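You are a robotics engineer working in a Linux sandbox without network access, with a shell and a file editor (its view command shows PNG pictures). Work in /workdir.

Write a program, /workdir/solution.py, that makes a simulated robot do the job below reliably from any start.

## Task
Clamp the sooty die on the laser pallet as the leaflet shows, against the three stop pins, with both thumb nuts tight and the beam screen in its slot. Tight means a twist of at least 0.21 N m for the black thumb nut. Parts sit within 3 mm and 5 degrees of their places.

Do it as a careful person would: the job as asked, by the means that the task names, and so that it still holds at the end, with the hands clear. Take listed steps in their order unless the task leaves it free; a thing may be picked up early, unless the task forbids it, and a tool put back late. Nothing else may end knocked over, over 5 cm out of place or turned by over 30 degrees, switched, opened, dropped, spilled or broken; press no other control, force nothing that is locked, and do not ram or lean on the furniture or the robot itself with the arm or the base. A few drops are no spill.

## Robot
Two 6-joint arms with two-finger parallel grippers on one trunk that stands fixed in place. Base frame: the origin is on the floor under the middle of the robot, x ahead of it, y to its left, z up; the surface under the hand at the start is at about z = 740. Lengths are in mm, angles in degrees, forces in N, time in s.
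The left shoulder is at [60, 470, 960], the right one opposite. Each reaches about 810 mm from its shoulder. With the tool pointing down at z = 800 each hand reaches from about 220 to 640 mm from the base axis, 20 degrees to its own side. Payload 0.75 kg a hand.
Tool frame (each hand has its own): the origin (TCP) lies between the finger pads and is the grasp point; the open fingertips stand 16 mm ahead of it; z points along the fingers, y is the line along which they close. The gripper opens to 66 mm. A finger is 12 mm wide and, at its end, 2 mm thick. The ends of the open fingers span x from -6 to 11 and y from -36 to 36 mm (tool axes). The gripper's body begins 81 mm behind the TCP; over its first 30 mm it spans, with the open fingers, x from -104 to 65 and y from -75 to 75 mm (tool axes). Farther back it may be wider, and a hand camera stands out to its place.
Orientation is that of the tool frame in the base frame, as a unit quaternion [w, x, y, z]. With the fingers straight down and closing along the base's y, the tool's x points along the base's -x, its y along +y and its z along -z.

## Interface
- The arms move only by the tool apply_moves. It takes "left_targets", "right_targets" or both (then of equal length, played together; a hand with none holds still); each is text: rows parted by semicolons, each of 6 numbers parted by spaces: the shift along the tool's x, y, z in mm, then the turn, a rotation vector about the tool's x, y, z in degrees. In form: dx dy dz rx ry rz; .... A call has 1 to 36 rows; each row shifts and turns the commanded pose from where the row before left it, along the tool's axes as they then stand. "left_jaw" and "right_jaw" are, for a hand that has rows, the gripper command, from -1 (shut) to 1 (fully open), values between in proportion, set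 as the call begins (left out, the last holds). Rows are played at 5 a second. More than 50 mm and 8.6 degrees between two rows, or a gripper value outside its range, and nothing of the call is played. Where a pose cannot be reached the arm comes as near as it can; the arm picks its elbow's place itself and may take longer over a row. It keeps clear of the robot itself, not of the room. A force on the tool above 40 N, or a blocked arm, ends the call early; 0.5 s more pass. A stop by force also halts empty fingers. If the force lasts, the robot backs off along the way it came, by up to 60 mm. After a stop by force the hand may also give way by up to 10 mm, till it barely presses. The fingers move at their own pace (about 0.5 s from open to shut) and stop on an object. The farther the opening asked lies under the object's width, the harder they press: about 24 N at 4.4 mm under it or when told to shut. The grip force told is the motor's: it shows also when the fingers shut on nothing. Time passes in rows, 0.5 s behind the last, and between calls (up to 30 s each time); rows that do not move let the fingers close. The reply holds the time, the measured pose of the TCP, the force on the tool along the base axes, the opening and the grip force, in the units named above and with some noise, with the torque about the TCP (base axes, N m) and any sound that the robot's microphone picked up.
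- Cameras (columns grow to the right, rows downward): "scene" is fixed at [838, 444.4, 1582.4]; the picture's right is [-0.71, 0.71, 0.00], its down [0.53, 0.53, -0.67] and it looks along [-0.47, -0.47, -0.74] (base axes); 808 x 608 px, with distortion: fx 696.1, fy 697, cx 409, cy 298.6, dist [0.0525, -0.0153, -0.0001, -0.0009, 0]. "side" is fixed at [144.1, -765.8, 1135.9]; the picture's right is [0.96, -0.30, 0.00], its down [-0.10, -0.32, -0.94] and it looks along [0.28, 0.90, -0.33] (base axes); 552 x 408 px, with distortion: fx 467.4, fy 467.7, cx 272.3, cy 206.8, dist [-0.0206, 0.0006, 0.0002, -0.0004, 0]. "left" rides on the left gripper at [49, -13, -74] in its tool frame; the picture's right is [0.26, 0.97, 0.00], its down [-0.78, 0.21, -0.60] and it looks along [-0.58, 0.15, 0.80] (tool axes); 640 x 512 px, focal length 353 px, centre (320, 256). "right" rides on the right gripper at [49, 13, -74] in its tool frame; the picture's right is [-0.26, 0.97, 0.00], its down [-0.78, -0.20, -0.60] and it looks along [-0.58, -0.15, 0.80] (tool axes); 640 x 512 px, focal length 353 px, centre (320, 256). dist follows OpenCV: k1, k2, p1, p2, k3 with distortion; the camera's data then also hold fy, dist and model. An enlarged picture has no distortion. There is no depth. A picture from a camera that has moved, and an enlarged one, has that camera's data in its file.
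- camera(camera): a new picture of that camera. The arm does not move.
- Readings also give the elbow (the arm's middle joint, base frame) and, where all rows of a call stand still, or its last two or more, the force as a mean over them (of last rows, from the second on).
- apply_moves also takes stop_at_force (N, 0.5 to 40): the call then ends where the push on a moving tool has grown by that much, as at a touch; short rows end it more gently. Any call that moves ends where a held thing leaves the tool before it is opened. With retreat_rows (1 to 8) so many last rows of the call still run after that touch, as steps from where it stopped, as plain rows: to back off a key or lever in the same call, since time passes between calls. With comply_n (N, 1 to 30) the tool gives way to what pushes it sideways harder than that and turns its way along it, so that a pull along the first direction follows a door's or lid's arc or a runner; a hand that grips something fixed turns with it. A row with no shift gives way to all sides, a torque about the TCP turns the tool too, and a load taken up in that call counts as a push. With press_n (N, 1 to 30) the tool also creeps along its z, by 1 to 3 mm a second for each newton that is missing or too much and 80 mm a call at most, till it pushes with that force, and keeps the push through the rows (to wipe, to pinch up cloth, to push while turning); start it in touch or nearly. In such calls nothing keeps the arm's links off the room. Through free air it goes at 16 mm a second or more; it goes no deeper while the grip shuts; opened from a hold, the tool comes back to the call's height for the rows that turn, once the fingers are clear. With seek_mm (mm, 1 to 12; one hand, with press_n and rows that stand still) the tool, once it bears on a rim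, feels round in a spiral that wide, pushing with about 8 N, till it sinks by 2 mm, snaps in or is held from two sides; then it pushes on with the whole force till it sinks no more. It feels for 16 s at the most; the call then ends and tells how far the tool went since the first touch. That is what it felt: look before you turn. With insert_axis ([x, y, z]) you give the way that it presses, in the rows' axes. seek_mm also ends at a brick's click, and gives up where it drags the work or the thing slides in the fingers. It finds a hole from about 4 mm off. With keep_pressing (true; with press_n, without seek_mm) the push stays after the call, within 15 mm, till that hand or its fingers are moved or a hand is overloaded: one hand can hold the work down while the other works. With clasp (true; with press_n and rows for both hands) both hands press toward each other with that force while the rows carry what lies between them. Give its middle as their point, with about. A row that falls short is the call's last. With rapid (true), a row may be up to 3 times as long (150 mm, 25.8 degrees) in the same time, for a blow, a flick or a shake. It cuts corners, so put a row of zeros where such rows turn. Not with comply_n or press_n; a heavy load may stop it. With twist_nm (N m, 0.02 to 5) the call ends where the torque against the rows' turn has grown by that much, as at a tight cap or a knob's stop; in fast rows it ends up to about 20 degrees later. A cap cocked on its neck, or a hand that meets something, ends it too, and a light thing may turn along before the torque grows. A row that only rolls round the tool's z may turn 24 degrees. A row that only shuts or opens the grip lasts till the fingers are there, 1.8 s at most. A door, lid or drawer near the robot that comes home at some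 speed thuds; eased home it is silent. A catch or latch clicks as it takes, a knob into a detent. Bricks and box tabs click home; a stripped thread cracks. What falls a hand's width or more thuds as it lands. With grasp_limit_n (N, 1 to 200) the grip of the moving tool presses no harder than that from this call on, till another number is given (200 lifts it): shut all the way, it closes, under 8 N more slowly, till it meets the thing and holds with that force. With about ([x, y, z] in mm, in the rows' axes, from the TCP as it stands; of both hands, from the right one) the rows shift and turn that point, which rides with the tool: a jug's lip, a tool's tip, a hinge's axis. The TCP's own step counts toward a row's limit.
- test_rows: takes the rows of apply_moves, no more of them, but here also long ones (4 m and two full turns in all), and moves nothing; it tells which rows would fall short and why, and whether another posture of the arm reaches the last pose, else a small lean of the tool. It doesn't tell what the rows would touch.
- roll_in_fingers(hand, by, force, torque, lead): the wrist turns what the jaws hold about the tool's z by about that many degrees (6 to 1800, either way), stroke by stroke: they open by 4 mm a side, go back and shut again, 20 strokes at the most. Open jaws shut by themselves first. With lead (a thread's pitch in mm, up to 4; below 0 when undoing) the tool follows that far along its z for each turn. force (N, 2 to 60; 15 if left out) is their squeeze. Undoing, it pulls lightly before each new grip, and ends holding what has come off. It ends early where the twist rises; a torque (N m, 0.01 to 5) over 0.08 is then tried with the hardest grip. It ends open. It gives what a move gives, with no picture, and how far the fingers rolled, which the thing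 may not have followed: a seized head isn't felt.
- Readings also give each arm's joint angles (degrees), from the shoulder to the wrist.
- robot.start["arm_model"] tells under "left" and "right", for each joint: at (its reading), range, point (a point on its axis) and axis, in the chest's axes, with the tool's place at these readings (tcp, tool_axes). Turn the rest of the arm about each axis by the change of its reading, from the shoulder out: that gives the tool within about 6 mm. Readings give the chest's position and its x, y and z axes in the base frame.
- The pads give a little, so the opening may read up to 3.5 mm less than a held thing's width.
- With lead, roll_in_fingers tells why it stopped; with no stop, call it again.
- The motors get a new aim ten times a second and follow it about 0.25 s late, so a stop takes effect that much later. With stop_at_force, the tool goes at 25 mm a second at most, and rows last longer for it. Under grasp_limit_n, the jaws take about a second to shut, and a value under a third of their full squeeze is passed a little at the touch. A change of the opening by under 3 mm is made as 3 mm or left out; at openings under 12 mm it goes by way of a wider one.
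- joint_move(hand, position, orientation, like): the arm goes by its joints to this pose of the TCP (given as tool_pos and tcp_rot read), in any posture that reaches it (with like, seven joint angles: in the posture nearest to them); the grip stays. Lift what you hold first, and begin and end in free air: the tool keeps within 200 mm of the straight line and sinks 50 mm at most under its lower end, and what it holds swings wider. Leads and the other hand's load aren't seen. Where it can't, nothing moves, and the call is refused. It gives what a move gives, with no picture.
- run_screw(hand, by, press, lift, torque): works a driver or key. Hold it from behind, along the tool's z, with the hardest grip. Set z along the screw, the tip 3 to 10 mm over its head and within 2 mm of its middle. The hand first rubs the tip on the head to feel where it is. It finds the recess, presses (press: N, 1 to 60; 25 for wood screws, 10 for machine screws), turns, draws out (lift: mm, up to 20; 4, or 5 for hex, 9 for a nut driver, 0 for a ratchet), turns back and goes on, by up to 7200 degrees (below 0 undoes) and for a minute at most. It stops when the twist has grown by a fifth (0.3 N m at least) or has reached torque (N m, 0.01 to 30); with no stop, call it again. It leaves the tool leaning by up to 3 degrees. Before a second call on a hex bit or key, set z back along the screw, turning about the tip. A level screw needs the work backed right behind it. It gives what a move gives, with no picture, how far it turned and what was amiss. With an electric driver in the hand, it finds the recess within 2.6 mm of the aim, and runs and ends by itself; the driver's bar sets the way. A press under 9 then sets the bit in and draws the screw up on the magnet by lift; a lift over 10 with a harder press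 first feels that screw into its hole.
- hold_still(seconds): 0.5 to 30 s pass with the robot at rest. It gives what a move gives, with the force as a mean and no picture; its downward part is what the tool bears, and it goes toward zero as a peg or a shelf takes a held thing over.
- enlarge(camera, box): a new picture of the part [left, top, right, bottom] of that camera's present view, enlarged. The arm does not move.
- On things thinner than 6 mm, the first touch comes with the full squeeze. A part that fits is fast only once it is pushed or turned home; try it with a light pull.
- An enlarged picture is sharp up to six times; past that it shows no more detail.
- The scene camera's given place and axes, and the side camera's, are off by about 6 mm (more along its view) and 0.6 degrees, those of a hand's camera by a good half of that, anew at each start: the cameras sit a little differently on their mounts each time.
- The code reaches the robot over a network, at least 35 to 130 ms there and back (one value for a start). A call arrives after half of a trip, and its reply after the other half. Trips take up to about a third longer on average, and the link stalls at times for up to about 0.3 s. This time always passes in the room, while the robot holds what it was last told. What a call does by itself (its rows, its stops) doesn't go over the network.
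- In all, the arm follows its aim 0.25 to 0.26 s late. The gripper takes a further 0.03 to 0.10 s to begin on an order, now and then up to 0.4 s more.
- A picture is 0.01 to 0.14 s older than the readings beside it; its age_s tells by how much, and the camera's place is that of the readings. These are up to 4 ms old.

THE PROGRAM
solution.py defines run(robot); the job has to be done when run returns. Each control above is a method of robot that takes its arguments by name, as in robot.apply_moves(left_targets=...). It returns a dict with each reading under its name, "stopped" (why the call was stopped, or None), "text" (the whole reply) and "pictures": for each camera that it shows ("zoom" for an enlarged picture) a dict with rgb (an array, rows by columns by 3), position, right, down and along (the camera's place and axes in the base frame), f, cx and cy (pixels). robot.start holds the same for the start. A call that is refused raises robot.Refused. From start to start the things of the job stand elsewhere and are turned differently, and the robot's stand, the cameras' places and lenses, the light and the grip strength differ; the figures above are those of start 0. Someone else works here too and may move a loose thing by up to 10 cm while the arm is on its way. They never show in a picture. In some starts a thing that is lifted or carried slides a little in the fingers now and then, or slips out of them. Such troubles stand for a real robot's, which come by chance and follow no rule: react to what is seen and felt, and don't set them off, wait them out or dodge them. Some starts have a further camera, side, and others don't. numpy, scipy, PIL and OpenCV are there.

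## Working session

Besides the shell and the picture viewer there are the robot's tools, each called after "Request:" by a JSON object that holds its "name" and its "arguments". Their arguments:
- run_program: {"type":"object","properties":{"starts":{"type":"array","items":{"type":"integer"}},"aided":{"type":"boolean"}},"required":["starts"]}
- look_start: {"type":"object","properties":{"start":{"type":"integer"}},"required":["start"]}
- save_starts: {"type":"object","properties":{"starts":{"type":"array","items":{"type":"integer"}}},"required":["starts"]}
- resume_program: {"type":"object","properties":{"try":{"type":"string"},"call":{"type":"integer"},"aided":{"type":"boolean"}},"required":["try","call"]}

Start 0 reads:
t: 0.0
left_tool_pos: [328.5, 133.0, 1018.8]
left_tcp_rot: [-0.003, 0.0, 1.0, 0.005]
left_wrist_force: [0.2, 0.3, -0.1]
left_torque: [-0.02, -0.01, 0.0]
left_gripper_width: 65.9
left_gripper_force: 0.1
left_joint angles: [51.5, 14.7, 0.0, 78.4, 0.0, 87.6, 51.4]
left_elbow: [143.0, 365.2, 1234.9]
right_tool_pos: [317.5, -156.7, 1072.7]
right_tcp_rot: [-0.004, -0.001, 1.0, -0.005]
right_wrist_force: [-0.7, -0.4, -0.2]
right_torque: [-0.01, -0.02, -0.02]
right_gripper_width: 65.9
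right_gripper_force: 0.1
right_joint angles: [50.6, 9.6, 0.0, 75.3, 0.0, 95.8, 50.5]
right_elbow: [129.0, -386.2, 1246.1]
chest position: [-0.1, -0.0, 959.8]
chest axes: [[1.0, 0.0004, 0.0], [-0.0004, 1.0, 0.0], [0.0, 0.0, 1.0]]
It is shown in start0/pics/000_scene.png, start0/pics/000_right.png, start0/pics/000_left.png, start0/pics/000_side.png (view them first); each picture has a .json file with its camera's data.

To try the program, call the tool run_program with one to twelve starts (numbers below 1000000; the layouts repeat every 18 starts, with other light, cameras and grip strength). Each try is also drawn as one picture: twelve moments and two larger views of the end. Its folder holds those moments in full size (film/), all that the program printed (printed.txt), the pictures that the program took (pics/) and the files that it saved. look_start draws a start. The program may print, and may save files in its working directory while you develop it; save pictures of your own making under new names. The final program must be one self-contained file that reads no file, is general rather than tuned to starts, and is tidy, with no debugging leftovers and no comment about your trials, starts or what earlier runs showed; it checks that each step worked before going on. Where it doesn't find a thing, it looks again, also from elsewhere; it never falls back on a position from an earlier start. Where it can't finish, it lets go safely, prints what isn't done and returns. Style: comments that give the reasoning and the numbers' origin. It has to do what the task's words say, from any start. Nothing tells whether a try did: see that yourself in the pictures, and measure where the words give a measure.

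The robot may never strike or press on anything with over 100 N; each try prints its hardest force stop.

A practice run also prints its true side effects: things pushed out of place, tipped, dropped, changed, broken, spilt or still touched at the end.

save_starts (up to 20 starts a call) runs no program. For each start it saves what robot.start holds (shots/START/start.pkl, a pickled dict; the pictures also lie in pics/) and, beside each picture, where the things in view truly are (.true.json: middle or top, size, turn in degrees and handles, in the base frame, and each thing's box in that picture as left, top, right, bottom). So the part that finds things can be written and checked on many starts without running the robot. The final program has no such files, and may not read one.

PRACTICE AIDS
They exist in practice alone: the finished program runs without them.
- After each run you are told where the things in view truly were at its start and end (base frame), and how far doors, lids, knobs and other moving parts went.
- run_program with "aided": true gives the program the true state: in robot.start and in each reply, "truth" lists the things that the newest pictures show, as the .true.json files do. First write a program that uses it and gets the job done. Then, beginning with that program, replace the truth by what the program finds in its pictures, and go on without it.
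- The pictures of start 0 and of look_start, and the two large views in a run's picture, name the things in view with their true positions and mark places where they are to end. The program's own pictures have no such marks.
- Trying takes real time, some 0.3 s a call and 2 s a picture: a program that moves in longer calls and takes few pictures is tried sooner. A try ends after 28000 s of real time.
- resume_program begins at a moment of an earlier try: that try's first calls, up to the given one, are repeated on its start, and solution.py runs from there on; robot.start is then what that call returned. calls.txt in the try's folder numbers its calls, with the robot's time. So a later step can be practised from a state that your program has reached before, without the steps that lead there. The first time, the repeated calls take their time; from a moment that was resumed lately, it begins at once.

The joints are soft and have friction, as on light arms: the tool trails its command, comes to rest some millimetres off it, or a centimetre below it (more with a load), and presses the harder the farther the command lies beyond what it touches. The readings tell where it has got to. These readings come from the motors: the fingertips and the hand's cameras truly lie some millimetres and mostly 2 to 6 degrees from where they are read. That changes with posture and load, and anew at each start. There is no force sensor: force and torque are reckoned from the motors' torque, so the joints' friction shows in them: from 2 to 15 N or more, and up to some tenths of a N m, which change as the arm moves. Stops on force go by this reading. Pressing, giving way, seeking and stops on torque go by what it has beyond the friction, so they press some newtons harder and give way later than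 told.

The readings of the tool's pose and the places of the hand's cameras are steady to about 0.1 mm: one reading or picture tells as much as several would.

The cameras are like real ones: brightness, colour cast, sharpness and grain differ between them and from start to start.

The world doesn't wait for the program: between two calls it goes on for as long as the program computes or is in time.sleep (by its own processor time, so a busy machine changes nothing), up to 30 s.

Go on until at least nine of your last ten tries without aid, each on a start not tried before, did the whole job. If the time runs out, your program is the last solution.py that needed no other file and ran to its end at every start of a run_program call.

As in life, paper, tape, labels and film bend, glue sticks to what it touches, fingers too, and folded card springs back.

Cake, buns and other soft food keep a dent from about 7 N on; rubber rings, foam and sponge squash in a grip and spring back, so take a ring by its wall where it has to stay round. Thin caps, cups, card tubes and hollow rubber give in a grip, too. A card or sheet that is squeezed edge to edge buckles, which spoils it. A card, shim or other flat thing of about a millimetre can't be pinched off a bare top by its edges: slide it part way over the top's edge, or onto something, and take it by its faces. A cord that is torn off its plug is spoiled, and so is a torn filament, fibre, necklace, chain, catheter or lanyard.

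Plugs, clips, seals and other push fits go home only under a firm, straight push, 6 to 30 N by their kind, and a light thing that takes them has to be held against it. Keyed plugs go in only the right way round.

```bash
cd /workdir; ls -laR . | head -60; cat start0/pics/*.json; nproc; free -g; python3 -c "import cv2, scipy, numpy; print(cv2.__version__, scipy.__version__, numpy.__version__)"
```

```text
.:
total 16
drwxr-xr-x  4 agent agent 4096 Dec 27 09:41 .
drwxr-xr-x 22 root  root  4096 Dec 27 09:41 ..
drwxr-xr-x  2 agent agent 4096 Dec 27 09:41 pics
drwxr-xr-x  3 agent agent 4096 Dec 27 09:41 start0

./pics:
total 8
drwxr-xr-x 2 agent agent 4096 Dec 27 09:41 .
drwxr-xr-x 4 agent agent 4096 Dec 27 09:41 ..

./start0:
total 12
drwxr-xr-x 3 agent agent 4096 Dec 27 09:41 .
drwxr-xr-x 4 agent agent 4096 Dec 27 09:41 ..
drwxr-xr-x 2 agent agent 4096 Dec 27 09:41 pics

./start0/pics:
total 1812
drwxr-xr-x 2 agent agent   4096 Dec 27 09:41 .
drwxr-xr-x 3 agent agent   4096 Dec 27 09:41 ..
-rw-r--r-- 1 agent agent    196 Jan  1  1970 000_left.json
-rw-r--r-- 1 agent agent 430387 Jan  1  1970 000_left.png
-rw-r--r-- 1 agent agent    198 Jan  1  1970 000_right.json
-rw-r--r-- 1 agent agent 389213 Jan  1  1970 000_right.png
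-rw-r--r-- 1 agent agent    274 Jan  1  1970 000_scene.json
-rw-r--r-- 1 agent agent 669359 Jan  1  1970 000_scene.png
-rw-r--r-- 1 agent agent    276 Jan  1  1970 000_side.json
-rw-r--r-- 1 agent agent 330502 Jan  1  1970 000_side.png
{"position": [280.4, 119.9, 1092.3], "right": [-0.2563, 0.9666, 0.0122], "down": [0.7804, 0.1995, 0.5926], "along": [0.5703, 0.1613, -0.8053], "f": 352.9, "cx": 320.0, "cy": 256.0, "age_s": 0.043}{"position": [269.0, -142.8, 1147.1], "right": [0.2536, 0.9672, -0.0108], "down": [0.7804, -0.1979, 0.5931], "along": [0.5716, -0.1589, -0.805], "f": 352.9, "cx": 320.0, "cy": 256.0, "age_s": 0.045}{"position": [838.0, 444.4, 1582.4], "right": [-0.7088, 0.7055, 0.0], "down": [0.5256, 0.528, -0.6671], "along": [-0.4706, -0.4728, -0.745], "f": 696.1, "cx": 409.0, "cy": 298.6, "fy": 697.0, "dist": [0.0525, -0.0153, -0.0001, -0.0009, 0], "model": "radial", "age_s": 0.022}{"position": [144.1, -765.8, 1135.9], "right": [0.9554, -0.2954, 0.0], "down": [-0.0985, -0.3186, -0.9428], "along": [0.2785, 0.9007, -0.3334], "f": 467.4, "cx": 272.3, "cy": 206.8, "fy": 467.7, "dist": [-0.0206, 0.0006, 0.0002, -0.0004, 0], "model": "radial", "age_s": 0.027}2
               total        used        free      shared  buff/cache   available
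Mem:               3           0           3           0           0           3
Swap:              0           0           0
4.12.0 1.16.1 2.3.5
```

View /workdir/start0/pics/000_scene.png

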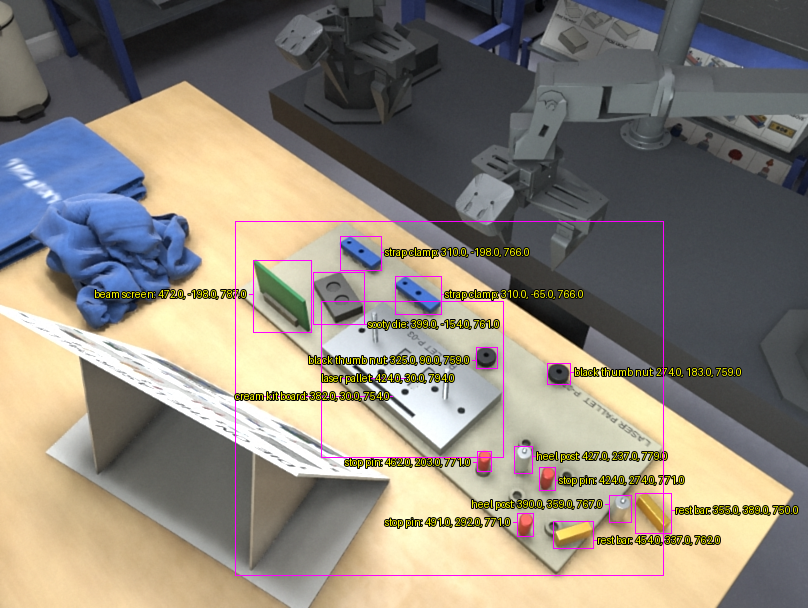

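View /workdir/start0/pics/000_right.png

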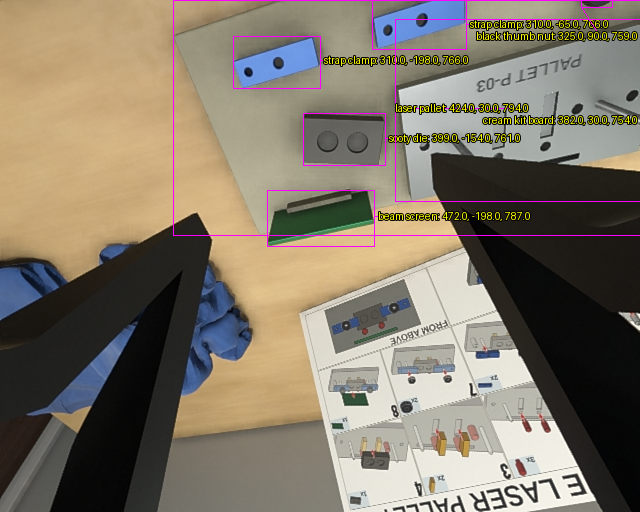

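View /workdir/start0/pics/000_left.png

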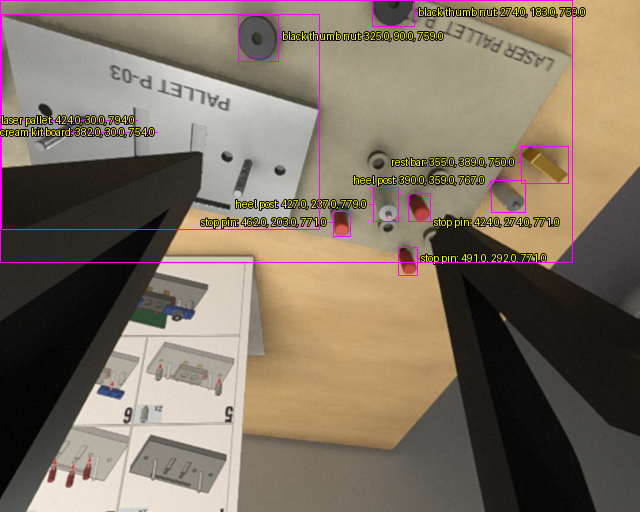

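View /workdir/start0/pics/000_side.png

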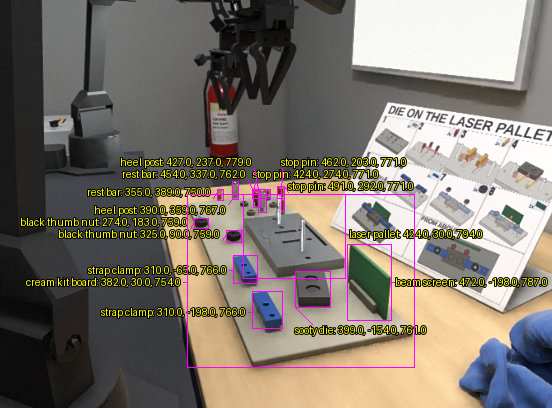

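Request:
{"name": "save_starts", "arguments": {"starts": [0,1,2,3,4,5,6,7,8,9,10,11,12,13,14,15,16,17]}}

```text
shots/0: start.pkl, pics/000_scene.true.json, pics/000_right.true.json, pics/000_left.true.json, pics/000_side.true.json
shots/1: start.pkl, pics/000_scene.true.json, pics/000_right.true.json, pics/000_left.true.json, pics/000_side.true.json
shots/2: start.pkl, pics/000_scene.true.json, pics/000_right.true.json, pics/000_left.true.json, pics/000_side.true.json
shots/3: start.pkl, pics/000_scene.true.json, pics/000_right.true.json, pics/000_left.true.json, pics/000_side.true.json
shots/4: start.pkl, pics/000_scene.true.json, pics/000_right.true.json, pics/000_left.true.json, pics/000_side.true.json
shots/5: start.pkl, pics/000_scene.true.json, pics/000_right.true.json, pics/000_left.true.json, pics/000_side.true.json
shots/6: start.pkl, pics/000_scene.true.json, pics/000_right.true.json, pics/000_left.true.json, pics/000_side.true.json
shots/7: start.pkl, pics/000_scene.true.json, pics/000_right.true.json, pics/000_left.true.json, pics/000_side.true.json
shots/8: start.pkl, pics/000_scene.true.json, pics/000_right.true.json, pics/000_left.true.json, pics/000_side.true.json
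shots/9: start.pkl, pics/000_scene.true.json, pics/000_right.true.json, pics/000_left.true.json, pics/000_side.true.json
shots/10: start.pkl, pics/000_scene.true.json, pics/000_right.true.json, pics/000_left.true.json, pics/000_side.true.json
shots/11: start.pkl, pics/000_scene.true.json, pics/000_right.true.json, pics/000_left.true.json, pics/000_side.true.json
shots/12: start.pkl, pics/000_scene.true.json, pics/000_right.true.json, pics/000_left.true.json, pics/000_side.true.json
shots/13: start.pkl, pics/000_scene.true.json, pics/000_right.true.json, pics/000_left.true.json, pics/000_side.true.json
shots/14: start.pkl, pics/000_scene.true.json, pics/000_right.true.json, pics/000_left.true.json, pics/000_side.true.json
shots/15: start.pkl, pics/000_scene.true.json, pics/000_right.true.json, pics/000_left.true.json, pics/000_side.true.json
shots/16: start.pkl, pics/000_scene.true.json, pics/000_right.true.json, pics/000_left.true.json, pics/000_side.true.json
shots/17: start.pkl, pics/000_scene.true.json, pics/000_right.true.json, pics/000_left.true.json, pics/000_side.true.json
```

```bash
cd /workdir; ls shots/0 shots/0/pics; cat shots/0/pics/000_scene.true.json; python3 -c "
import pickle
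d=pickle.load(open('shots/0/start.pkl','rb'))
for k,v in d.items():
    if k=='pictures':
        for c,p in v.items(): print(c,{a:(b if a!='rgb' else b.shape) for a,b in p.items()})
    else: print(k,':',v)
"
```

```text
shots/0:
pics
start.pkl

shots/0/pics:
000_left.json
000_left.png
000_left.true.json
000_right.json
000_right.png
000_right.true.json
000_scene.json
000_scene.png
000_scene.true.json
000_side.json
000_side.png
000_side.true.json
{"time_s": 0.0, "things": [{"name": "stop pin", "centre": [491.0, 292.0, 771.0], "size": [16.0, 16.0, 38.0], "yaw": -36.0, "tilt": 0, "foot_top_z": [752.0, 790.0], "box": [517, 513, 533, 536]}, {"name": "stop pin", "centre": [424.0, 274.0, 771.0], "size": [16.0, 16.0, 38.0], "yaw": -54.0, "tilt": 0, "foot_top_z": [752.0, 790.0], "box": [539, 467, 555, 490]}, {"name": "stop pin", "centre": [462.0, 203.0, 771.0], "size": [16.0, 16.0, 38.0], "yaw": -90.0, "tilt": 0, "foot_top_z": [752.0, 790.0], "box": [477, 451, 491, 471]}, {"name": "sooty die", "centre": [399.0, -154.0, 761.0], "size": [84.0, 48.0, 18.0], "yaw": 73.0, "tilt": 0, "foot_top_z": [752.0, 770.0], "box": [313, 272, 364, 324]}, {"name": "rest bar", "centre": [454.0, 337.0, 762.0], "size": [12.0, 44.0, 21.0], "yaw": -117.0, "tilt": 0, "foot_top_z": [752.0, 773.0], "box": [553, 521, 593, 548]}, {"name": "heel post", "centre": [427.0, 237.0, 779.0], "size": [18.0, 18.0, 53.0], "yaw": -55.0, "tilt": 0, "foot_top_z": [752.0, 805.0], "box": [514, 446, 532, 473]}, {"name": "strap clamp", "centre": [310.0, -65.0, 766.0], "size": [78.0, 24.0, 12.0], "yaw": -90.0, "tilt": 0, "foot_top_z": [760.0, 772.0], "box": [395, 276, 441, 314]}, {"name": "rest bar", "centre": [355.0, 389.0, 750.0], "size": [12.0, 44.0, 21.0], "yaw": 165.0, "tilt": 0, "foot_top_z": [740.0, 761.0], "box": [635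, 493, 671, 533]}, {"name": "heel post", "centre": [390.0, 359.0, 767.0], "size": [18.0, 18.0, 53.0], "yaw": 8.0, "tilt": 0, "foot_top_z": [740.0, 793.0], "box": [609, 495, 631, 522]}, {"name": "strap clamp", "centre": [310.0, -198.0, 766.0], "size": [78.0, 24.0, 12.0], "yaw": -90.0, "tilt": 0, "foot_top_z": [760.0, 772.0], "box": [340, 236, 381, 270]}, {"name": "beam screen", "centre": [472.0, -198.0, 787.0], "size": [120.0, 6.0, 70.0], "yaw": -90.0, "tilt": 0, "foot_top_z": [752.0, 822.0], "box": [253, 260, 311, 332]}, {"name": "black thumb nut", "centre": [274.0, 183.0, 759.0], "size": [29.0, 29.0, 15.0], "yaw": -128.0, "tilt": 0, "foot_top_z": [752.0, 767.0], "box": [547, 363, 570, 384]}, {"name": "black thumb nut", "centre": [325.0, 90.0, 759.0], "size": [29.0, 29.0, 15.0], "yaw": -14.0, "tilt": 0, "foot_top_z": [752.0, 767.0], "box": [476, 347, 497, 368]}, {"name": "laser pallet", "centre": [424.0, 30.0, 794.0], "size": [240.0, 125.0, 83.0], "yaw": -90.0, "tilt": 0, "foot_top_z": [752.0, 835.0], "box": [321, 301, 503, 457]}, {"name": "cream kit board", "centre": [382.0, 30.0, 754.0], "size": [640.0, 235.0, 28.0], "yaw": -90.0, "tilt": 0, "foot_top_z": [740.0, 768.0], "box": [235, 221, 663, 575]}]}stopped : None
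text : t: 0.0
left_tool_pos: [328.5, 133.0, 1018.8]
left_tcp_rot: [-0.003, 0.0, 1.0, 0.005]
left_wrist_force: [0.2, 0.3, -0.1]
left_torque: [-0.02, -0.01, 0.0]
left_gripper_width: 65.9
left_gripper_force: 0.1
left_joint angles: [51.5, 14.7, 0.0, 78.4, 0.0, 87.6, 51.4]
left_elbow: [143.0, 365.2, 1234.9]
right_tool_pos: [317.5, -156.7, 1072.7]
right_tcp_rot: [-0.004, -0.001, 1.0, -0.005]
right_wrist_force: [-0.7, -0.4, -0.2]
right_torque: [-0.01, -0.02, -0.02]
right_gripper_width: 65.9
right_gripper_force: 0.1
right_joint angles: [50.6, 9.6, 0.0, 75.3, 0.0, 95.8, 50.5]
right_elbow: [129.0, -386.2, 1246.1]
chest position: [-0.1, -0.0, 959.8]
chest axes: [[1.0, 0.0004, 0.0], [-0.0004, 1.0, 0.0], [0.0, 0.0, 1.0]]
t : 0.0
left_tool_pos : [328.5, 133.0, 1018.8]
left_tcp_rot : [-0.003, 0.0, 1.0, 0.005]
left_wrist_force : [0.2, 0.3, -0.1]
left_torque : [-0.02, -0.01, 0.0]
left_gripper_width : 65.9
left_gripper_force : 0.1
left_joint angles : [51.5, 14.7, 0.0, 78.4, 0.0, 87.6, 51.4]
left_elbow : [143.0, 365.2, 1234.9]
right_tool_pos : [317.5, -156.7, 1072.7]
right_tcp_rot : [-0.004, -0.001, 1.0, -0.005]
right_wrist_force : [-0.7, -0.4, -0.2]
right_torque : [-0.01, -0.02, -0.02]
right_gripper_width : 65.9
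right_gripper_force : 0.1
right_joint angles : [50.6, 9.6, 0.0, 75.3, 0.0, 95.8, 50.5]
right_elbow : [129.0, -386.2, 1246.1]
chest position : [-0.1, -0.0, 959.8]
chest axes : [[1.0, 0.0004, 0.0], [-0.0004, 1.0, 0.0], [0.0, 0.0, 1.0]]
scene {'position': array([ 838. ,  444.4, 1582.4]), 'right': array([-0.7088,  0.7055,  0.    ]), 'down': array([ 0.5256,  0.528 , -0.6671]), 'along': array([-0.4706, -0.4728, -0.745 ]), 'f': 696.1, 'cx': 409.0, 'cy': 298.6, 'fy': 697.0, 'dist': array([ 0.0525, -0.0153, -0.0001, -0.0009,  0.    ]), 'model': 'radial', 'age_s': 0.022, 'rgb': (608, 808, 3)}
right {'position': array([ 269. , -142.8, 1147.1]), 'right': array([ 0.2536,  0.9672, -0.0108]), 'down': array([ 0.7804, -0.1979,  0.5931]), 'along': array([ 0.5716, -0.1589, -0.805 ]), 'f': 352.9, 'cx': 320.0, 'cy': 256.0, 'age_s': 0.045, 'rgb': (512, 640, 3)}
left {'position': array([ 280.4,  119.9, 1092.3]), 'right': array([-0.2563,  0.9666,  0.0122]), 'down': array([0.7804, 0.1995, 0.5926]), 'along': array([ 0.5703,  0.1613, -0.8053]), 'f': 352.9, 'cx': 320.0, 'cy': 256.0, 'age_s': 0.043, 'rgb': (512, 640, 3)}
side {'position': array([ 144.1, -765.8, 1135.9]), 'right': array([ 0.9554, -0.2954,  0.    ]), 'down': array([-0.0985, -0.3186, -0.9428]), 'along': array([ 0.2785,  0.9007, -0.3334]), 'f': 467.4, 'cx': 272.3, 'cy': 206.8, 'fy': 467.7, 'dist': array([-0.0206,  0.0006,  0.0002, -0.0004,  0.    ]), 'model': 'radial', 'age_s': 0.027, 'rgb': (408, 552, 3)}
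arm_model : {'left': {'at': [51.48, 14.75, 0.0, 78.4, 0.0, 87.59, 51.4], 'range': [[-175.0, 175.0], [-104.0, 70.0], [0.0, 0.0], [2.0, 178.0], [-175.0, 175.0], [-105.0, 126.0], [-175.0, 175.0]], 'point': [[60.0, 470.0, -48.0], [60.0, 470.0, 0.0], [60.0, 470.0, 0.0], [143.4, 365.2, 275.0], [267.8, 209.0, 264.0], [330.0, 130.8, 258.5], [329.2, 131.9, 153.8]], 'axis': [[0.0, 0.0, -1.0], [0.7824, 0.6228, 0.0], [0.0, 0.0, 0.0], [0.7824, 0.6228, 0.0], [-0.6219, 0.7812, 0.0549], [0.7824, 0.6228, 0.0], [0.008, -0.0101, 0.9999]], 'slides': [False, False, False, False, False, False, False], 'tcp': [328.5, 132.9, 58.8], 'tool_axes': [[-1.0, 0.0005, 0.0072], [0.0006, 0.9999, 0.0101], [-0.0072, 0.0101, -0.9999]]}, 'right': {'at': [50.62, 9.63, 0.0, 75.26, -0.04, 95.79, 50.48], 'range': [[-175.0, 175.0], [-104.0, 70.0], [0.0, 0.0], [2.0, 178.0], [-175.0, 175.0], [-105.0, 126.0], [-175.0, 175.0]], 'point': [[60.0, -470.0, -48.1], [60.0, -470.0, 0.0], [60.0, -470.0, 0.0], [129.1, -385.8, 285.8], [255.5, -231.9, 303.6], [318.7, -154.9, 312.5], [317.9, -155.9, 207.8]], 'axis': [[0.0, 0.0, 1.0], [-0.773, 0.6344, 0.0], [0.0, 0.0, 0.0], [-0.773, 0.6344, 0.0], [0.6319, 0.7699, 0.0891], [-0.7729, 0.6345, -0.0007], [-0.0069, -0.0096, -0.9999]], 'slides': [False, False, False, False, False, False, False], 'tcp': [317.4, -156.8, 112.8], 'tool_axes': [[-1.0, -0.0016, 0.0062], [-0.0017, 1.0, -0.0096], [-0.0062, -0.0096, -0.9999]]}}
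```

```bash
cd /workdir; python3 -c "
import pickle,json,numpy as np,cv2
ims=[]
for s in range(18):
    d=pickle.load(open(f'shots/{s}/start.pkl','rb'))
    print('START',s,list(d['pictures']), d['pictures']['scene']['position'], d['pictures']['scene']['rgb'].shape, d['pictures']['scene']['f'], d['left_tool_pos'],d['right_tool_pos'], d['chest position'],d['chest axes'][0])
    T={}
    for c in d['pictures']:
        for t in json.load(open(f'shots/{s}/pics/000_{c}.true.json'))['things']:
            T[(t['name'],tuple(t['centre']))]=t
    for k in sorted(T): t=T[k]; print('   ',t['name'],t['centre'],t['size'],t['yaw'],t['tilt'],t['foot_top_z'])
    ims.append(cv2.resize(d['pictures']['scene']['rgb'],(606,456)))
for k in range(3):
    m=np.vstack([np.hstack(ims[k*6+i*3:k*6+i*3+3]) for i in range(2)])
    cv2.imwrite(f'pics/scenes{k}.png',m[:,:,::-1])
" > all_truth.txt; head -110 all_truth.txt; grep START all_truth.txt
```

```text
START 0 ['scene', 'right', 'left', 'side'] [ 838.   444.4 1582.4] (608, 808, 3) 696.1 [328.5, 133.0, 1018.8] [317.5, -156.7, 1072.7] [-0.1, -0.0, 959.8] [1.0, 0.0004, 0.0]
    beam screen [472.0, -198.0, 787.0] [120.0, 6.0, 70.0] -90.0 0 [752.0, 822.0]
    black thumb nut [274.0, 183.0, 759.0] [29.0, 29.0, 15.0] -128.0 0 [752.0, 767.0]
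    black thumb nut [325.0, 90.0, 759.0] [29.0, 29.0, 15.0] -14.0 0 [752.0, 767.0]
    cream kit board [382.0, 30.0, 754.0] [640.0, 235.0, 28.0] -90.0 0 [740.0, 768.0]
    heel post [390.0, 359.0, 767.0] [18.0, 18.0, 53.0] 8.0 0 [740.0, 793.0]
    heel post [427.0, 237.0, 779.0] [18.0, 18.0, 53.0] -55.0 0 [752.0, 805.0]
    laser pallet [424.0, 30.0, 794.0] [240.0, 125.0, 83.0] -90.0 0 [752.0, 835.0]
    rest bar [355.0, 389.0, 750.0] [12.0, 44.0, 21.0] 165.0 0 [740.0, 761.0]
    rest bar [454.0, 337.0, 762.0] [12.0, 44.0, 21.0] -117.0 0 [752.0, 773.0]
    sooty die [399.0, -154.0, 761.0] [84.0, 48.0, 18.0] 73.0 0 [752.0, 770.0]
    stop pin [424.0, 274.0, 771.0] [16.0, 16.0, 38.0] -54.0 0 [752.0, 790.0]
    stop pin [462.0, 203.0, 771.0] [16.0, 16.0, 38.0] -90.0 0 [752.0, 790.0]
    stop pin [491.0, 292.0, 771.0] [16.0, 16.0, 38.0] -36.0 0 [752.0, 790.0]
    strap clamp [310.0, -198.0, 766.0] [78.0, 24.0, 12.0] -90.0 0 [760.0, 772.0]
    strap clamp [310.0, -65.0, 766.0] [78.0, 24.0, 12.0] -90.0 0 [760.0, 772.0]
START 1 ['scene', 'right', 'left', 'side'] [-187.  -372.8 1343.4] (608, 808, 3) 814.0 [344.3, 237.5, 1020.8] [283.1, -63.7, 1061.9] [-0.2, -0.0, 959.9] [1.0, 0.0, 0.0]
    beam screen [522.0, -148.0, 787.0] [120.0, 6.0, 70.0] -90.0 0 [752.0, 822.0]
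    black thumb nut [337.0, 108.0, 759.0] [29.0, 29.0, 15.0] 51.0 0 [752.0, 767.0]
    black thumb nut [399.0, 234.0, 759.0] [29.0, 29.0, 15.0] -154.0 0 [752.0, 767.0]
    cream kit board [432.0, 80.0, 754.0] [640.0, 235.0, 28.0] -90.0 0 [740.0, 768.0]
    heel post [423.0, 357.0, 779.0] [18.0, 18.0, 53.0] 89.0 0 [752.0, 805.0]
    heel post [497.0, 452.0, 767.0] [18.0, 18.0, 53.0] 1.0 0 [740.0, 793.0]
    laser pallet [474.0, 80.0, 794.0] [240.0, 125.0, 83.0] -90.0 0 [752.0, 835.0]
    pallet leaflet [710.0, 108.0, 873.0] [420.0, 193.0, 265.0] -92.0 0 [740.0, 1005.0]
    rest bar [372.0, 378.0, 762.0] [12.0, 44.0, 21.0] -118.0 0 [752.0, 773.0]
    rest bar [426.0, 309.0, 762.0] [12.0, 44.0, 21.0] 175.0 0 [752.0, 773.0]
    sooty die [446.0, -100.0, 761.0] [84.0, 48.0, 18.0] 149.0 0 [752.0, 770.0]
    stop pin [461.0, 268.0, 771.0] [16.0, 16.0, 38.0] -35.0 0 [752.0, 790.0]
    stop pin [483.0, 396.0, 771.0] [16.0, 16.0, 38.0] -93.0 0 [752.0, 790.0]
    stop pin [552.0, 440.0, 759.0] [16.0, 16.0, 38.0] 62.0 0 [740.0, 778.0]
    strap clamp [360.0, -148.0, 766.0] [78.0, 24.0, 12.0] -90.0 0 [760.0, 772.0]
    strap clamp [360.0, -15.0, 766.0] [78.0, 24.0, 12.0] -90.0 0 [760.0, 772.0]
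START 2 ['scene', 'right', 'left', 'side'] [ 209.6  661.2 1467.7] (608, 808, 3) 730.1 [342.2, 91.2, 1033.7] [317.2, -158.0, 1076.6] [0.1, -0.1, 959.9] [1.0, 0.0, 0.0]
    beam screen [522.0, -248.0, 787.0] [120.0, 6.0, 70.0] -90.0 0 [752.0, 822.0]
    black thumb nut [316.0, 115.0, 759.0] [29.0, 29.0, 15.0] 59.0 0 [752.0, 767.0]
    black thumb nut [319.0, 4.0, 759.0] [29.0, 29.0, 15.0] -96.0 0 [752.0, 767.0]
    cream kit board [432.0, -20.0, 754.0] [640.0, 235.0, 28.0] -90.0 0 [740.0, 768.0]
    heel post [453.0, 316.0, 767.0] [18.0, 18.0, 53.0] -160.0 0 [740.0, 793.0]
    heel post [547.0, 357.0, 767.0] [18.0, 18.0, 53.0] -130.0 0 [740.0, 793.0]
    laser pallet [474.0, -20.0, 794.0] [240.0, 125.0, 83.0] -90.0 0 [752.0, 835.0]
    rest bar [355.0, 327.0, 746.0] [12.0, 44.0, 21.0] 9.0 90 [740.0, 752.0]
    rest bar [426.0, 192.0, 762.0] [12.0, 44.0, 21.0] 158.0 0 [752.0, 773.0]
    sooty die [439.0, -269.0, 761.0] [84.0, 48.0, 18.0] 20.0 0 [752.0, 770.0]
    stop pin [503.0, 345.0, 759.0] [16.0, 16.0, 38.0] 63.0 0 [740.0, 778.0]
    stop pin [531.0, 133.0, 771.0] [16.0, 16.0, 38.0] 6.0 0 [752.0, 790.0]
    stop pin [555.0, 249.0, 759.0] [16.0, 16.0, 38.0] 136.0 0 [740.0, 778.0]
    strap clamp [360.0, -248.0, 766.0] [78.0, 24.0, 12.0] -90.0 0 [760.0, 772.0]
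    strap clamp [360.0, -115.0, 766.0] [78.0, 24.0, 12.0] -90.0 0 [760.0, 772.0]
START 3 ['scene', 'right', 'left', 'side'] [  30.1 -263.6 1606.4] (608, 808, 3) 699.7 [354.0, 223.3, 1063.0] [348.6, -61.3, 994.6] [0.1, 0.1, 960.1] [1.0, 0.0004, 0.0]
    beam screen [472.0, -148.0, 787.0] [120.0, 6.0, 70.0] -90.0 0 [752.0, 822.0]
    black thumb nut [271.0, 218.0, 759.0] [29.0, 29.0, 15.0] -18.0 0 [752.0, 767.0]
    black thumb nut [313.0, 136.0, 759.0] [29.0, 29.0, 15.0] 113.0 0 [752.0, 767.0]
    cream kit board [382.0, 80.0, 754.0] [640.0, 235.0, 28.0] -90.0 0 [740.0, 768.0]
    heel post [421.0, 458.0, 767.0] [18.0, 18.0, 53.0] 159.0 0 [740.0, 793.0]
    heel post [454.0, 291.0, 779.0] [18.0, 18.0, 53.0] -37.0 0 [752.0, 805.0]
    laser pallet [424.0, 80.0, 794.0] [240.0, 125.0, 83.0] -90.0 0 [752.0, 835.0]
    pallet leaflet [694.0, -20.0, 873.0] [420.0, 193.0, 265.0] -99.0 0 [740.0, 1005.0]
    rest bar [368.0, 456.0, 750.0] [12.0, 44.0, 21.0] 142.0 0 [740.0, 761.0]
    rest bar [370.0, 337.0, 762.0] [12.0, 44.0, 21.0] -13.0 0 [752.0, 773.0]
    sooty die [394.0, -148.0, 761.0] [84.0, 48.0, 18.0] -90.0 0 [752.0, 770.0]
    stop pin [442.0, 348.0, 771.0] [16.0, 16.0, 38.0] 109.0 0 [752.0, 790.0]
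    stop pin [462.0, 253.0, 771.0] [16.0, 16.0, 38.0] -90.0 0 [752.0, 790.0]
    stop pin [481.0, 463.0, 759.0] [16.0, 16.0, 38.0] 59.0 0 [740.0, 778.0]
    strap clamp [310.0, -148.0, 766.0] [78.0, 24.0, 12.0] -90.0 0 [760.0, 772.0]
    strap clamp [310.0, -15.0, 766.0] [78.0, 24.0, 12.0] -90.0 0 [760.0, 772.0]
START 4 ['scene', 'right', 'left', 'side'] [ 289.1 -633.  1354. ] (608, 808, 3) 733.3 [354.8, 222.5, 1028.9] [275.0, -91.9, 1066.5] [-0.1, -0.1, 959.9] [1.0, 0.0004, 0.0]
    beam screen [522.0, -148.0, 787.0] [120.0, 6.0, 70.0] -90.0 0 [752.0, 822.0]
    black thumb nut [346.0, 228.0, 759.0] [29.0, 29.0, 15.0] -122.0 0 [752.0, 767.0]
    black thumb nut [371.0, 161.0, 759.0] [29.0, 29.0, 15.0] -132.0 0 [752.0, 767.0]
    cream kit board [432.0, 80.0, 754.0] [640.0, 235.0, 28.0] -90.0 0 [740.0, 768.0]
    heel post [505.0, 463.0, 767.0] [18.0, 18.0, 53.0] -28.0 0 [740.0, 793.0]
    heel post [548.0, 446.0, 767.0] [18.0, 18.0, 53.0] 66.0 0 [740.0, 793.0]
    laser pallet [474.0, 80.0, 794.0] [240.0, 125.0, 83.0] -90.0 0 [752.0, 835.0]
    rest bar [388.0, 308.0, 762.0] [12.0, 44.0, 21.0] -80.0 0 [752.0, 773.0]
    rest bar [408.0, 356.0, 762.0] [12.0, 44.0, 21.0] 38.0 0 [752.0, 773.0]
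    sooty die [444.0, -148.0, 761.0] [84.0, 48.0, 18.0] -90.0 0 [752.0, 770.0]
    stop pin [478.0, 380.0, 771.0] [16.0, 16.0, 38.0] 61.0 0 [752.0, 790.0]
    stop pin [546.0, 253.0, 771.0] [16.0, 16.0, 38.0] -46.0 0 [752.0, 790.0]
    stop pin [581.0, 343.0, 748.0] [16.0, 16.0, 38.0] -93.0 90 [737.0, 759.0]
    strap clamp [360.0, -148.0, 766.0] [78.0, 24.0, 12.0] -90.0 0 [760.0, 772.0]
    strap clamp [360.0, -15.0, 766.0] [78.0, 24.0, 12.0] -90.0 0 [760.0, 772.0]
START 5 ['scene', 'right', 'left', 'side'] [ 769.6 -500.1 1380.1] (608, 808, 3) 648.2 [450.8, 290.5, 1008.7] [347.3, -64.4, 966.8] [0.0, 0.2, 959.8] [1.0, 0.0, 0.0]
    beam screen [472.0, -148.0, 787.0] [120.0, 6.0, 70.0] -90.0 0 [752.0, 822.0]
    black thumb nut [277.0, 194.0, 759.0] [29.0, 29.0, 15.0] 42.0 0 [752.0, 767.0]
    black thumb nut [329.0, 116.0, 759.0] [29.0, 29.0, 15.0] 25.0 0 [752.0, 767.0]
    cream kit board [382.0, 80.0, 754.0] [640.0, 235.0, 28.0] -90.0 0 [740.0, 768.0]
    heel post [378.0, 431.0, 767.0] [18.0, 18.0, 53.0] -103.0 0 [740.0, 793.0]
    heel post [440.0, 377.0, 779.0] [18.0, 18.0, 53.0] -172.0 0 [752.0, 805.0]
    laser pallet [424.0, 80.0, 794.0] [240.0, 125.0, 83.0] -90.0 0 [752.0, 835.0]
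    pallet leaflet [672.0, -31.0, 873.0] [420.0, 193.0, 265.0] -81.0 0 [740.0, 1005.0]
    rest bar [469.0, 427.0, 750.0] [12.0, 44.0, 21.0] -26.0 0 [740.0, 761.0]
    rest bar [521.0, 335.0, 750.0] [12.0, 44.0, 21.0] 145.0 0 [740.0, 761.0]
    sooty die [394.0, -148.0, 761.0] [84.0, 48.0, 18.0] -90.0 0 [752.0, 770.0]
    stop pin [412.0, 391.0, 771.0] [16.0, 16.0, 38.0] 115.0 0 [752.0, 790.0]
    stop pin [431.0, 329.0, 771.0] [16.0, 16.0, 38.0] 105.0 0 [752.0, 790.0]
    stop pin [479.0, 248.0, 771.0] [16.0, 16.0, 38.0] 59.0 0 [752.0, 790.0]
    strap clamp [310.0, -148.0, 766.0] [78.0, 24.0, 12.0] -90.0 0 [760.0, 772.0]
    strap clamp [310.0, -15.0, 766.0] [78.0, 24.0, 12.0] -90.0 0 [760.0, 772.0]
START 6 ['scene', 'right', 'left', 'side'] [ 815.3 -295.1 1556. ] (608, 808, 3) 696.8 [327.5, 135.2, 1029.1] [340.7, -97.1, 1003.2] [-0.0, -0.0, 959.9] [1.0, 0.0, 0.0]
    beam screen [522.0, -148.0, 787.0] [120.0, 6.0, 70.0] -90.0 0 [752.0, 822.0]
    black thumb nut [330.0, 90.0, 759.0] [29.0, 29.0, 15.0] -15.0 0 [752.0, 767.0]
    black thumb nut [368.0, 196.0, 759.0] [29.0, 29.0, 15.0] 135.0 0 [752.0, 767.0]
    cream kit board [432.0, 80.0, 754.0] [640.0, 235.0, 28.0] -90.0 0 [740.0, 768.0]
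    heel post [445.0, 426.0, 767.0] [18.0, 18.0, 53.0] 31.0 0 [740.0, 793.0]
    heel post [503.0, 446.0, 767.0] [18.0, 18.0, 53.0] -107.0 0 [740.0, 793.0]
    laser pallet [474.0, 80.0, 794.0] [240.0, 125.0, 83.0] -90.0 0 [752.0, 835.0]
    pallet leaflet [703.0, 137.0, 873.0] [420.0, 193.0, 265.0] -86.0 0 [740.0, 1005.0]
    rest bar [413.0, 346.0, 762.0] [12.0, 44.0, 21.0] -11.0 0 [752.0, 773.0]
    rest bar [470.0, 376.0, 762.0] [12.0, 44.0, 21.0] -11.0 0 [752.0, 773.0]
START 0 ['scene', 'right', 'left', 'side'] [ 838.   444.4 1582.4] (608, 808, 3) 696.1 [328.5, 133.0, 1018.8] [317.5, -156.7, 1072.7] [-0.1, -0.0, 959.8] [1.0, 0.0004, 0.0]
START 1 ['scene', 'right', 'left', 'side'] [-187.  -372.8 1343.4] (608, 808, 3) 814.0 [344.3, 237.5, 1020.8] [283.1, -63.7, 1061.9] [-0.2, -0.0, 959.9] [1.0, 0.0, 0.0]
START 2 ['scene', 'right', 'left', 'side'] [ 209.6  661.2 1467.7] (608, 808, 3) 730.1 [342.2, 91.2, 1033.7] [317.2, -158.0, 1076.6] [0.1, -0.1, 959.9] [1.0, 0.0, 0.0]
START 3 ['scene', 'right', 'left', 'side'] [  30.1 -263.6 1606.4] (608, 808, 3) 699.7 [354.0, 223.3, 1063.0] [348.6, -61.3, 994.6] [0.1, 0.1, 960.1] [1.0, 0.0004, 0.0]
START 4 ['scene', 'right', 'left', 'side'] [ 289.1 -633.  1354. ] (608, 808, 3) 733.3 [354.8, 222.5, 1028.9] [275.0, -91.9, 1066.5] [-0.1, -0.1, 959.9] [1.0, 0.0004, 0.0]
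START 5 ['scene', 'right', 'left', 'side'] [ 769.6 -500.1 1380.1] (608, 808, 3) 648.2 [450.8, 290.5, 1008.7] [347.3, -64.4, 966.8] [0.0, 0.2, 959.8] [1.0, 0.0, 0.0]
START 6 ['scene', 'right', 'left', 'side'] [ 815.3 -295.1 1556. ] (608, 808, 3) 696.8 [327.5, 135.2, 1029.1] [340.7, -97.1, 1003.2] [-0.0, -0.0, 959.9] [1.0, 0.0, 0.0]
START 7 ['scene', 'right', 'left', 'side'] [ 170.6  882.9 1787.8] (608, 808, 3) 814.0 [332.6, 122.6, 1042.5] [268.8, -108.6, 1077.6] [-0.1, 0.0, 960.0] [1.0, 0.0, 0.0]
START 8 ['scene', 'right', 'left', 'side'] [-211.8  647.  1411.1] (608, 808, 3) 685.2 [458.1, 303.8, 991.0] [351.8, -37.3, 992.5] [0.0, 0.1, 959.8] [1.0, 0.0, 0.0]
START 9 ['scene', 'right', 'left', 'side'] [ 851.  -262.6 1542.7] (608, 808, 3) 670.5 [339.2, 102.6, 1043.0] [355.0, -221.6, 1073.0] [0.0, 0.1, 960.1] [1.0, 0.0, 0.0]
START 10 ['scene', 'right', 'left', 'side'] [ 260.5  843.9 1338.8] (608, 808, 3) 697.9 [324.0, 143.0, 1013.1] [338.0, -104.4, 1022.9] [-0.1, 0.0, 960.2] [1.0, 0.0004, 0.0]
START 11 ['scene', 'right', 'left', 'side'] [ 853.4  190.8 1628. ] (608, 808, 3) 689.4 [342.1, 92.0, 1004.1] [391.8, -251.1, 1012.5] [-0.1, -0.1, 959.9] [1.0, 0.0, 0.0]Traceback (most recent call last):
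  File "<string>", line 11, in <module>
    for k in sorted(T): t=T[k]; print('   ',t['name'],t['centre'],t['size'],t['yaw'],t['tilt'],t['foot_top_z'])
                                                                  ~^^^^^^^^
KeyError: 'size'
```

View /workdir/pics/scenes0.png

```text
The path /workdir/pics/scenes0.png does not exist. Please provide a valid path.
```

```bash
cd /workdir; python3 -c "
import pickle,json,numpy as np,cv2
ims=[]
for s in range(18):
    d=pickle.load(open(f'shots/{s}/start.pkl','rb'))
    print('START',s,list(d['pictures']), d['pictures']['scene']['position'], d['left_tool_pos'],d['right_tool_pos'])
    T={}
    for c in d['pictures']:
        for t in json.load(open(f'shots/{s}/pics/000_{c}.true.json'))['things']:
            if 'size' not in t: print('   ??',t); continue
            T[(t['name'],tuple(t['centre']))]=t
    for k in sorted(T): t=T[k]; print('   ',t['name'],[int(v) for v in t['centre']],t['yaw'],t['tilt'],t['foot_top_z'])
    ims.append(cv2.resize(d['pictures']['scene']['rgb'],(606,456)))
for k in range(3):
    m=np.vstack([np.hstack(ims[k*6+i*3:k*6+i*3+3]) for i in range(2)])
    cv2.imwrite(f'pics/scenes{k}.png',m[:,:,::-1])
" > all_truth.txt; grep -E 'START|\?\?|board|leaflet' all_truth.txt; grep -E 'START| 90 \[|tilt' all_truth.txt | cut -c1-80; awk '{print $1,$2,$3}' all_truth.txt | sed 's/\[.*//' | sort | uniq -c | sort -rn | head -20
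```

```text
START 0 ['scene', 'right', 'left', 'side'] [ 838.   444.4 1582.4] [328.5, 133.0, 1018.8] [317.5, -156.7, 1072.7]
    cream kit board [382, 30, 754] -90.0 0 [740.0, 768.0]
START 1 ['scene', 'right', 'left', 'side'] [-187.  -372.8 1343.4] [344.3, 237.5, 1020.8] [283.1, -63.7, 1061.9]
    cream kit board [432, 80, 754] -90.0 0 [740.0, 768.0]
    pallet leaflet [710, 108, 873] -92.0 0 [740.0, 1005.0]
START 2 ['scene', 'right', 'left', 'side'] [ 209.6  661.2 1467.7] [342.2, 91.2, 1033.7] [317.2, -158.0, 1076.6]
    cream kit board [432, -20, 754] -90.0 0 [740.0, 768.0]
START 3 ['scene', 'right', 'left', 'side'] [  30.1 -263.6 1606.4] [354.0, 223.3, 1063.0] [348.6, -61.3, 994.6]
    cream kit board [382, 80, 754] -90.0 0 [740.0, 768.0]
    pallet leaflet [694, -20, 873] -99.0 0 [740.0, 1005.0]
START 4 ['scene', 'right', 'left', 'side'] [ 289.1 -633.  1354. ] [354.8, 222.5, 1028.9] [275.0, -91.9, 1066.5]
    cream kit board [432, 80, 754] -90.0 0 [740.0, 768.0]
START 5 ['scene', 'right', 'left', 'side'] [ 769.6 -500.1 1380.1] [450.8, 290.5, 1008.7] [347.3, -64.4, 966.8]
    cream kit board [382, 80, 754] -90.0 0 [740.0, 768.0]
    pallet leaflet [672, -31, 873] -81.0 0 [740.0, 1005.0]
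START 6 ['scene', 'right', 'left', 'side'] [ 815.3 -295.1 1556. ] [327.5, 135.2, 1029.1] [340.7, -97.1, 1003.2]
    cream kit board [432, 80, 754] -90.0 0 [740.0, 768.0]
    pallet leaflet [703, 137, 873] -86.0 0 [740.0, 1005.0]
START 7 ['scene', 'right', 'left', 'side'] [ 170.6  882.9 1787.8] [332.6, 122.6, 1042.5] [268.8, -108.6, 1077.6]
    cream kit board [432, 30, 754] -90.0 0 [740.0, 768.0]
START 8 ['scene', 'right', 'left', 'side'] [-211.8  647.  1411.1] [458.1, 303.8, 991.0] [351.8, -37.3, 992.5]
    cream kit board [382, 130, 754] -90.0 0 [740.0, 768.0]
    pallet leaflet [660, 27, 873] -88.0 0 [740.0, 1005.0]
START 9 ['scene', 'right', 'left', 'side'] [ 851.  -262.6 1542.7] [339.2, 102.6, 1043.0] [355.0, -221.6, 1073.0]
    cream kit board [382, 30, 754] -90.0 0 [740.0, 768.0]
    pallet leaflet [659, 43, 873] -79.0 0 [740.0, 1005.0]
START 10 ['scene', 'right', 'left', 'side'] [ 260.5  843.9 1338.8] [324.0, 143.0, 1013.1] [338.0, -104.4, 1022.9]
    cream kit board [432, 80, 754] -90.0 0 [740.0, 768.0]
START 11 ['scene', 'right', 'left', 'side'] [ 853.4  190.8 1628. ] [342.1, 92.0, 1004.1] [391.8, -251.1, 1012.5]
   ?? {'name': 'blue t-shirt', 'centre': [643.0, -471.0, 786.0], 'corners': [[526.0, -517.0, 750.0], [729.0, -559.0, 808.0], [745.0, -376.0, 755.0], [548.0, -391.0, 745.0]], 'top_z': 881.0, 'own_corners': [[686.0, -373.0, 742.0], [667.0, -405.0, 741.0], [603.0, -374.0, 771.0], [617.0, -375.0, 744.0]], 'lies_open': 0.12, 'neck': [622.0, -530.0, 819.0], 'box': [-8, 322, 102, 498]}
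   ?? {'name': 'blue t-shirt', 'centre': [643.0, -471.0, 786.0], 'corners': [[526.0, -517.0, 750.0], [729.0, -559.0, 808.0], [745.0, -376.0, 755.0], [548.0, -391.0, 745.0]], 'top_z': 881.0, 'own_corners': [[686.0, -373.0, 742.0], [667.0, -405.0, 741.0], [603.0, -374.0, 771.0], [617.0, -375.0, 744.0]], 'lies_open': 0.12, 'neck': [622.0, -530.0, 819.0], 'box': [108, 237, 293, 418]}
   ?? {'name': 'blue t-shirt', 'centre': [643.0, -471.0, 786.0], 'corners': [[526.0, -517.0, 750.0], [729.0, -559.0, 808.0], [745.0, -376.0, 755.0], [548.0, -391.0, 745.0]], 'top_z': 881.0, 'own_corners': [[686.0, -373.0, 742.0], [667.0, -405.0, 741.0], [603.0, -374.0, 771.0], [617.0, -375.0, 744.0]], 'lies_open': 0.12, 'neck': [622.0, -530.0, 819.0]}
   ?? {'name': 'blue t-shirt', 'centre': [643.0, -471.0, 786.0], 'corners': [[526.0, -517.0, 750.0], [729.0, -559.0, 808.0], [745.0, -376.0, 755.0], [548.0, -391.0, 745.0]], 'top_z': 881.0, 'own_corners': [[686.0, -373.0, 742.0], [667.0, -405.0, 741.0], [603.0, -374.0, 771.0], [617.0, -375.0, 744.0]], 'lies_open': 0.12, 'neck': [622.0, -530.0, 819.0], 'box': [497, 353, 555, 417]}
    cream kit board [432, 30, 754] -90.0 0 [740.0, 768.0]
START 12 ['scene', 'right', 'left', 'side'] [ 236.2 -393.9 1612.9] [329.2, 130.9, 1031.3] [268.3, -110.2, 1062.4]
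    cream kit board [482, 30, 754] -90.0 0 [740.0, 768.0]
START 13 ['scene', 'right', 'left', 'side'] [ 875.6  845.7 1770.6] [372.0, 190.7, 1019.2] [335.4, -114.2, 1006.4]
    cream kit board [382, 80, 754] -90.0 0 [740.0, 768.0]
    pallet leaflet [706, 27, 873] -75.0 0 [740.0, 1005.0]
START 14 ['scene', 'right', 'left', 'side'] [ 651.9 -355.1 1484.8] [384.8, 326.4, 992.0] [353.3, -11.8, 965.7]
    cream kit board [382, 130, 754] -90.0 0 [740.0, 768.0]
    pallet leaflet [706, 150, 873] -96.0 0 [740.0, 1005.0]
START 15 ['scene', 'right', 'left', 'side'] [  21.3  973.4 1689.2] [262.4, 124.5, 1093.7] [392.8, -142.0, 968.0]
    cream kit board [482, 80, 754] -90.0 0 [740.0, 768.0]
START 16 ['scene', 'right', 'left', 'side'] [ 850.3  625.6 1422.7] [409.0, 265.9, 1000.0] [341.0, -94.3, 1035.7]
    cream kit board [432, 80, 754] -90.0 0 [740.0, 768.0]
    pallet leaflet [743, 113, 873] -102.0 0 [740.0, 1005.0]
START 17 ['scene', 'right', 'left', 'side'] [ 115.5 -733.  1375.8] [344.8, 78.6, 966.7] [347.7, -292.1, 1039.1]
    cream kit board [382, -70, 754] -90.0 0 [740.0, 768.0]
    pallet leaflet [651, -157, 873] -88.0 0 [740.0, 1005.0]
START 0 ['scene', 'right', 'left', 'side'] [ 838.   444.4 1582.4] [328.5, 133.0,
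START 1 ['scene', 'right', 'left', 'side'] [-187.  -372.8 1343.4] [344.3, 237.5,
START 2 ['scene', 'right', 'left', 'side'] [ 209.6  661.2 1467.7] [342.2, 91.2, 
    rest bar [355, 327, 746] 9.0 90 [740.0, 752.0]
START 3 ['scene', 'right', 'left', 'side'] [  30.1 -263.6 1606.4] [354.0, 223.3,
START 4 ['scene', 'right', 'left', 'side'] [ 289.1 -633.  1354. ] [354.8, 222.5,
    stop pin [581, 343, 748] -93.0 90 [737.0, 759.0]
START 5 ['scene', 'right', 'left', 'side'] [ 769.6 -500.1 1380.1] [450.8, 290.5,
START 6 ['scene', 'right', 'left', 'side'] [ 815.3 -295.1 1556. ] [327.5, 135.2,
START 7 ['scene', 'right', 'left', 'side'] [ 170.6  882.9 1787.8] [332.6, 122.6,
START 8 ['scene', 'right', 'left', 'side'] [-211.8  647.  1411.1] [458.1, 303.8,
START 9 ['scene', 'right', 'left', 'side'] [ 851.  -262.6 1542.7] [339.2, 102.6,
START 10 ['scene', 'right', 'left', 'side'] [ 260.5  843.9 1338.8] [324.0, 143.0
    stop pin [582, 257, 748] -91.0 90 [737.0, 759.0]
START 11 ['scene', 'right', 'left', 'side'] [ 853.4  190.8 1628. ] [342.1, 92.0,
    black thumb nut [298, 128, 753] -95.0 90 [734.0, 773.0]
    black thumb nut [301, -16, 753] -93.0 90 [734.0, 773.0]
    stop pin [574, 217, 748] -90.0 90 [738.0, 757.0]
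START 12 ['scene', 'right', 'left', 'side'] [ 236.2 -393.9 1612.9] [329.2, 130.9
    stop pin [639, 259, 748] 86.0 90 [738.0, 757.0]
START 13 ['scene', 'right', 'left', 'side'] [ 875.6  845.7 1770.6] [372.0, 190.7
    heel post [538, 293, 749] 96.0 90 [738.0, 759.0]
START 14 ['scene', 'right', 'left', 'side'] [ 651.9 -355.1 1484.8] [384.8, 326.4
START 15 ['scene', 'right', 'left', 'side'] [  21.3  973.4 1689.2] [262.4, 124.5
START 16 ['scene', 'right', 'left', 'side'] [ 850.3  625.6 1422.7] [409.0, 265.9
START 17 ['scene', 'right', 'left', 'side'] [ 115.5 -733.  1375.8] [344.8, 78.6,
    stop pin [535, 244, 748] -89.0 90 [737.0, 759.0]
     54 stop pin 
     36 strap clamp 
     36 rest bar 
     36 heel post 
     36 black thumb nut
     18 sooty die 
     18 laser pallet 
     18 cream kit board
     18 beam screen 
     10 pallet leaflet 
      4 ?? {'name': 'blue
      1 START 9 
      1 START 8 
      1 START 7 
      1 START 6 
      1 START 5 
      1 START 4 
      1 START 3 
      1 START 2 
      1 START 17 
```

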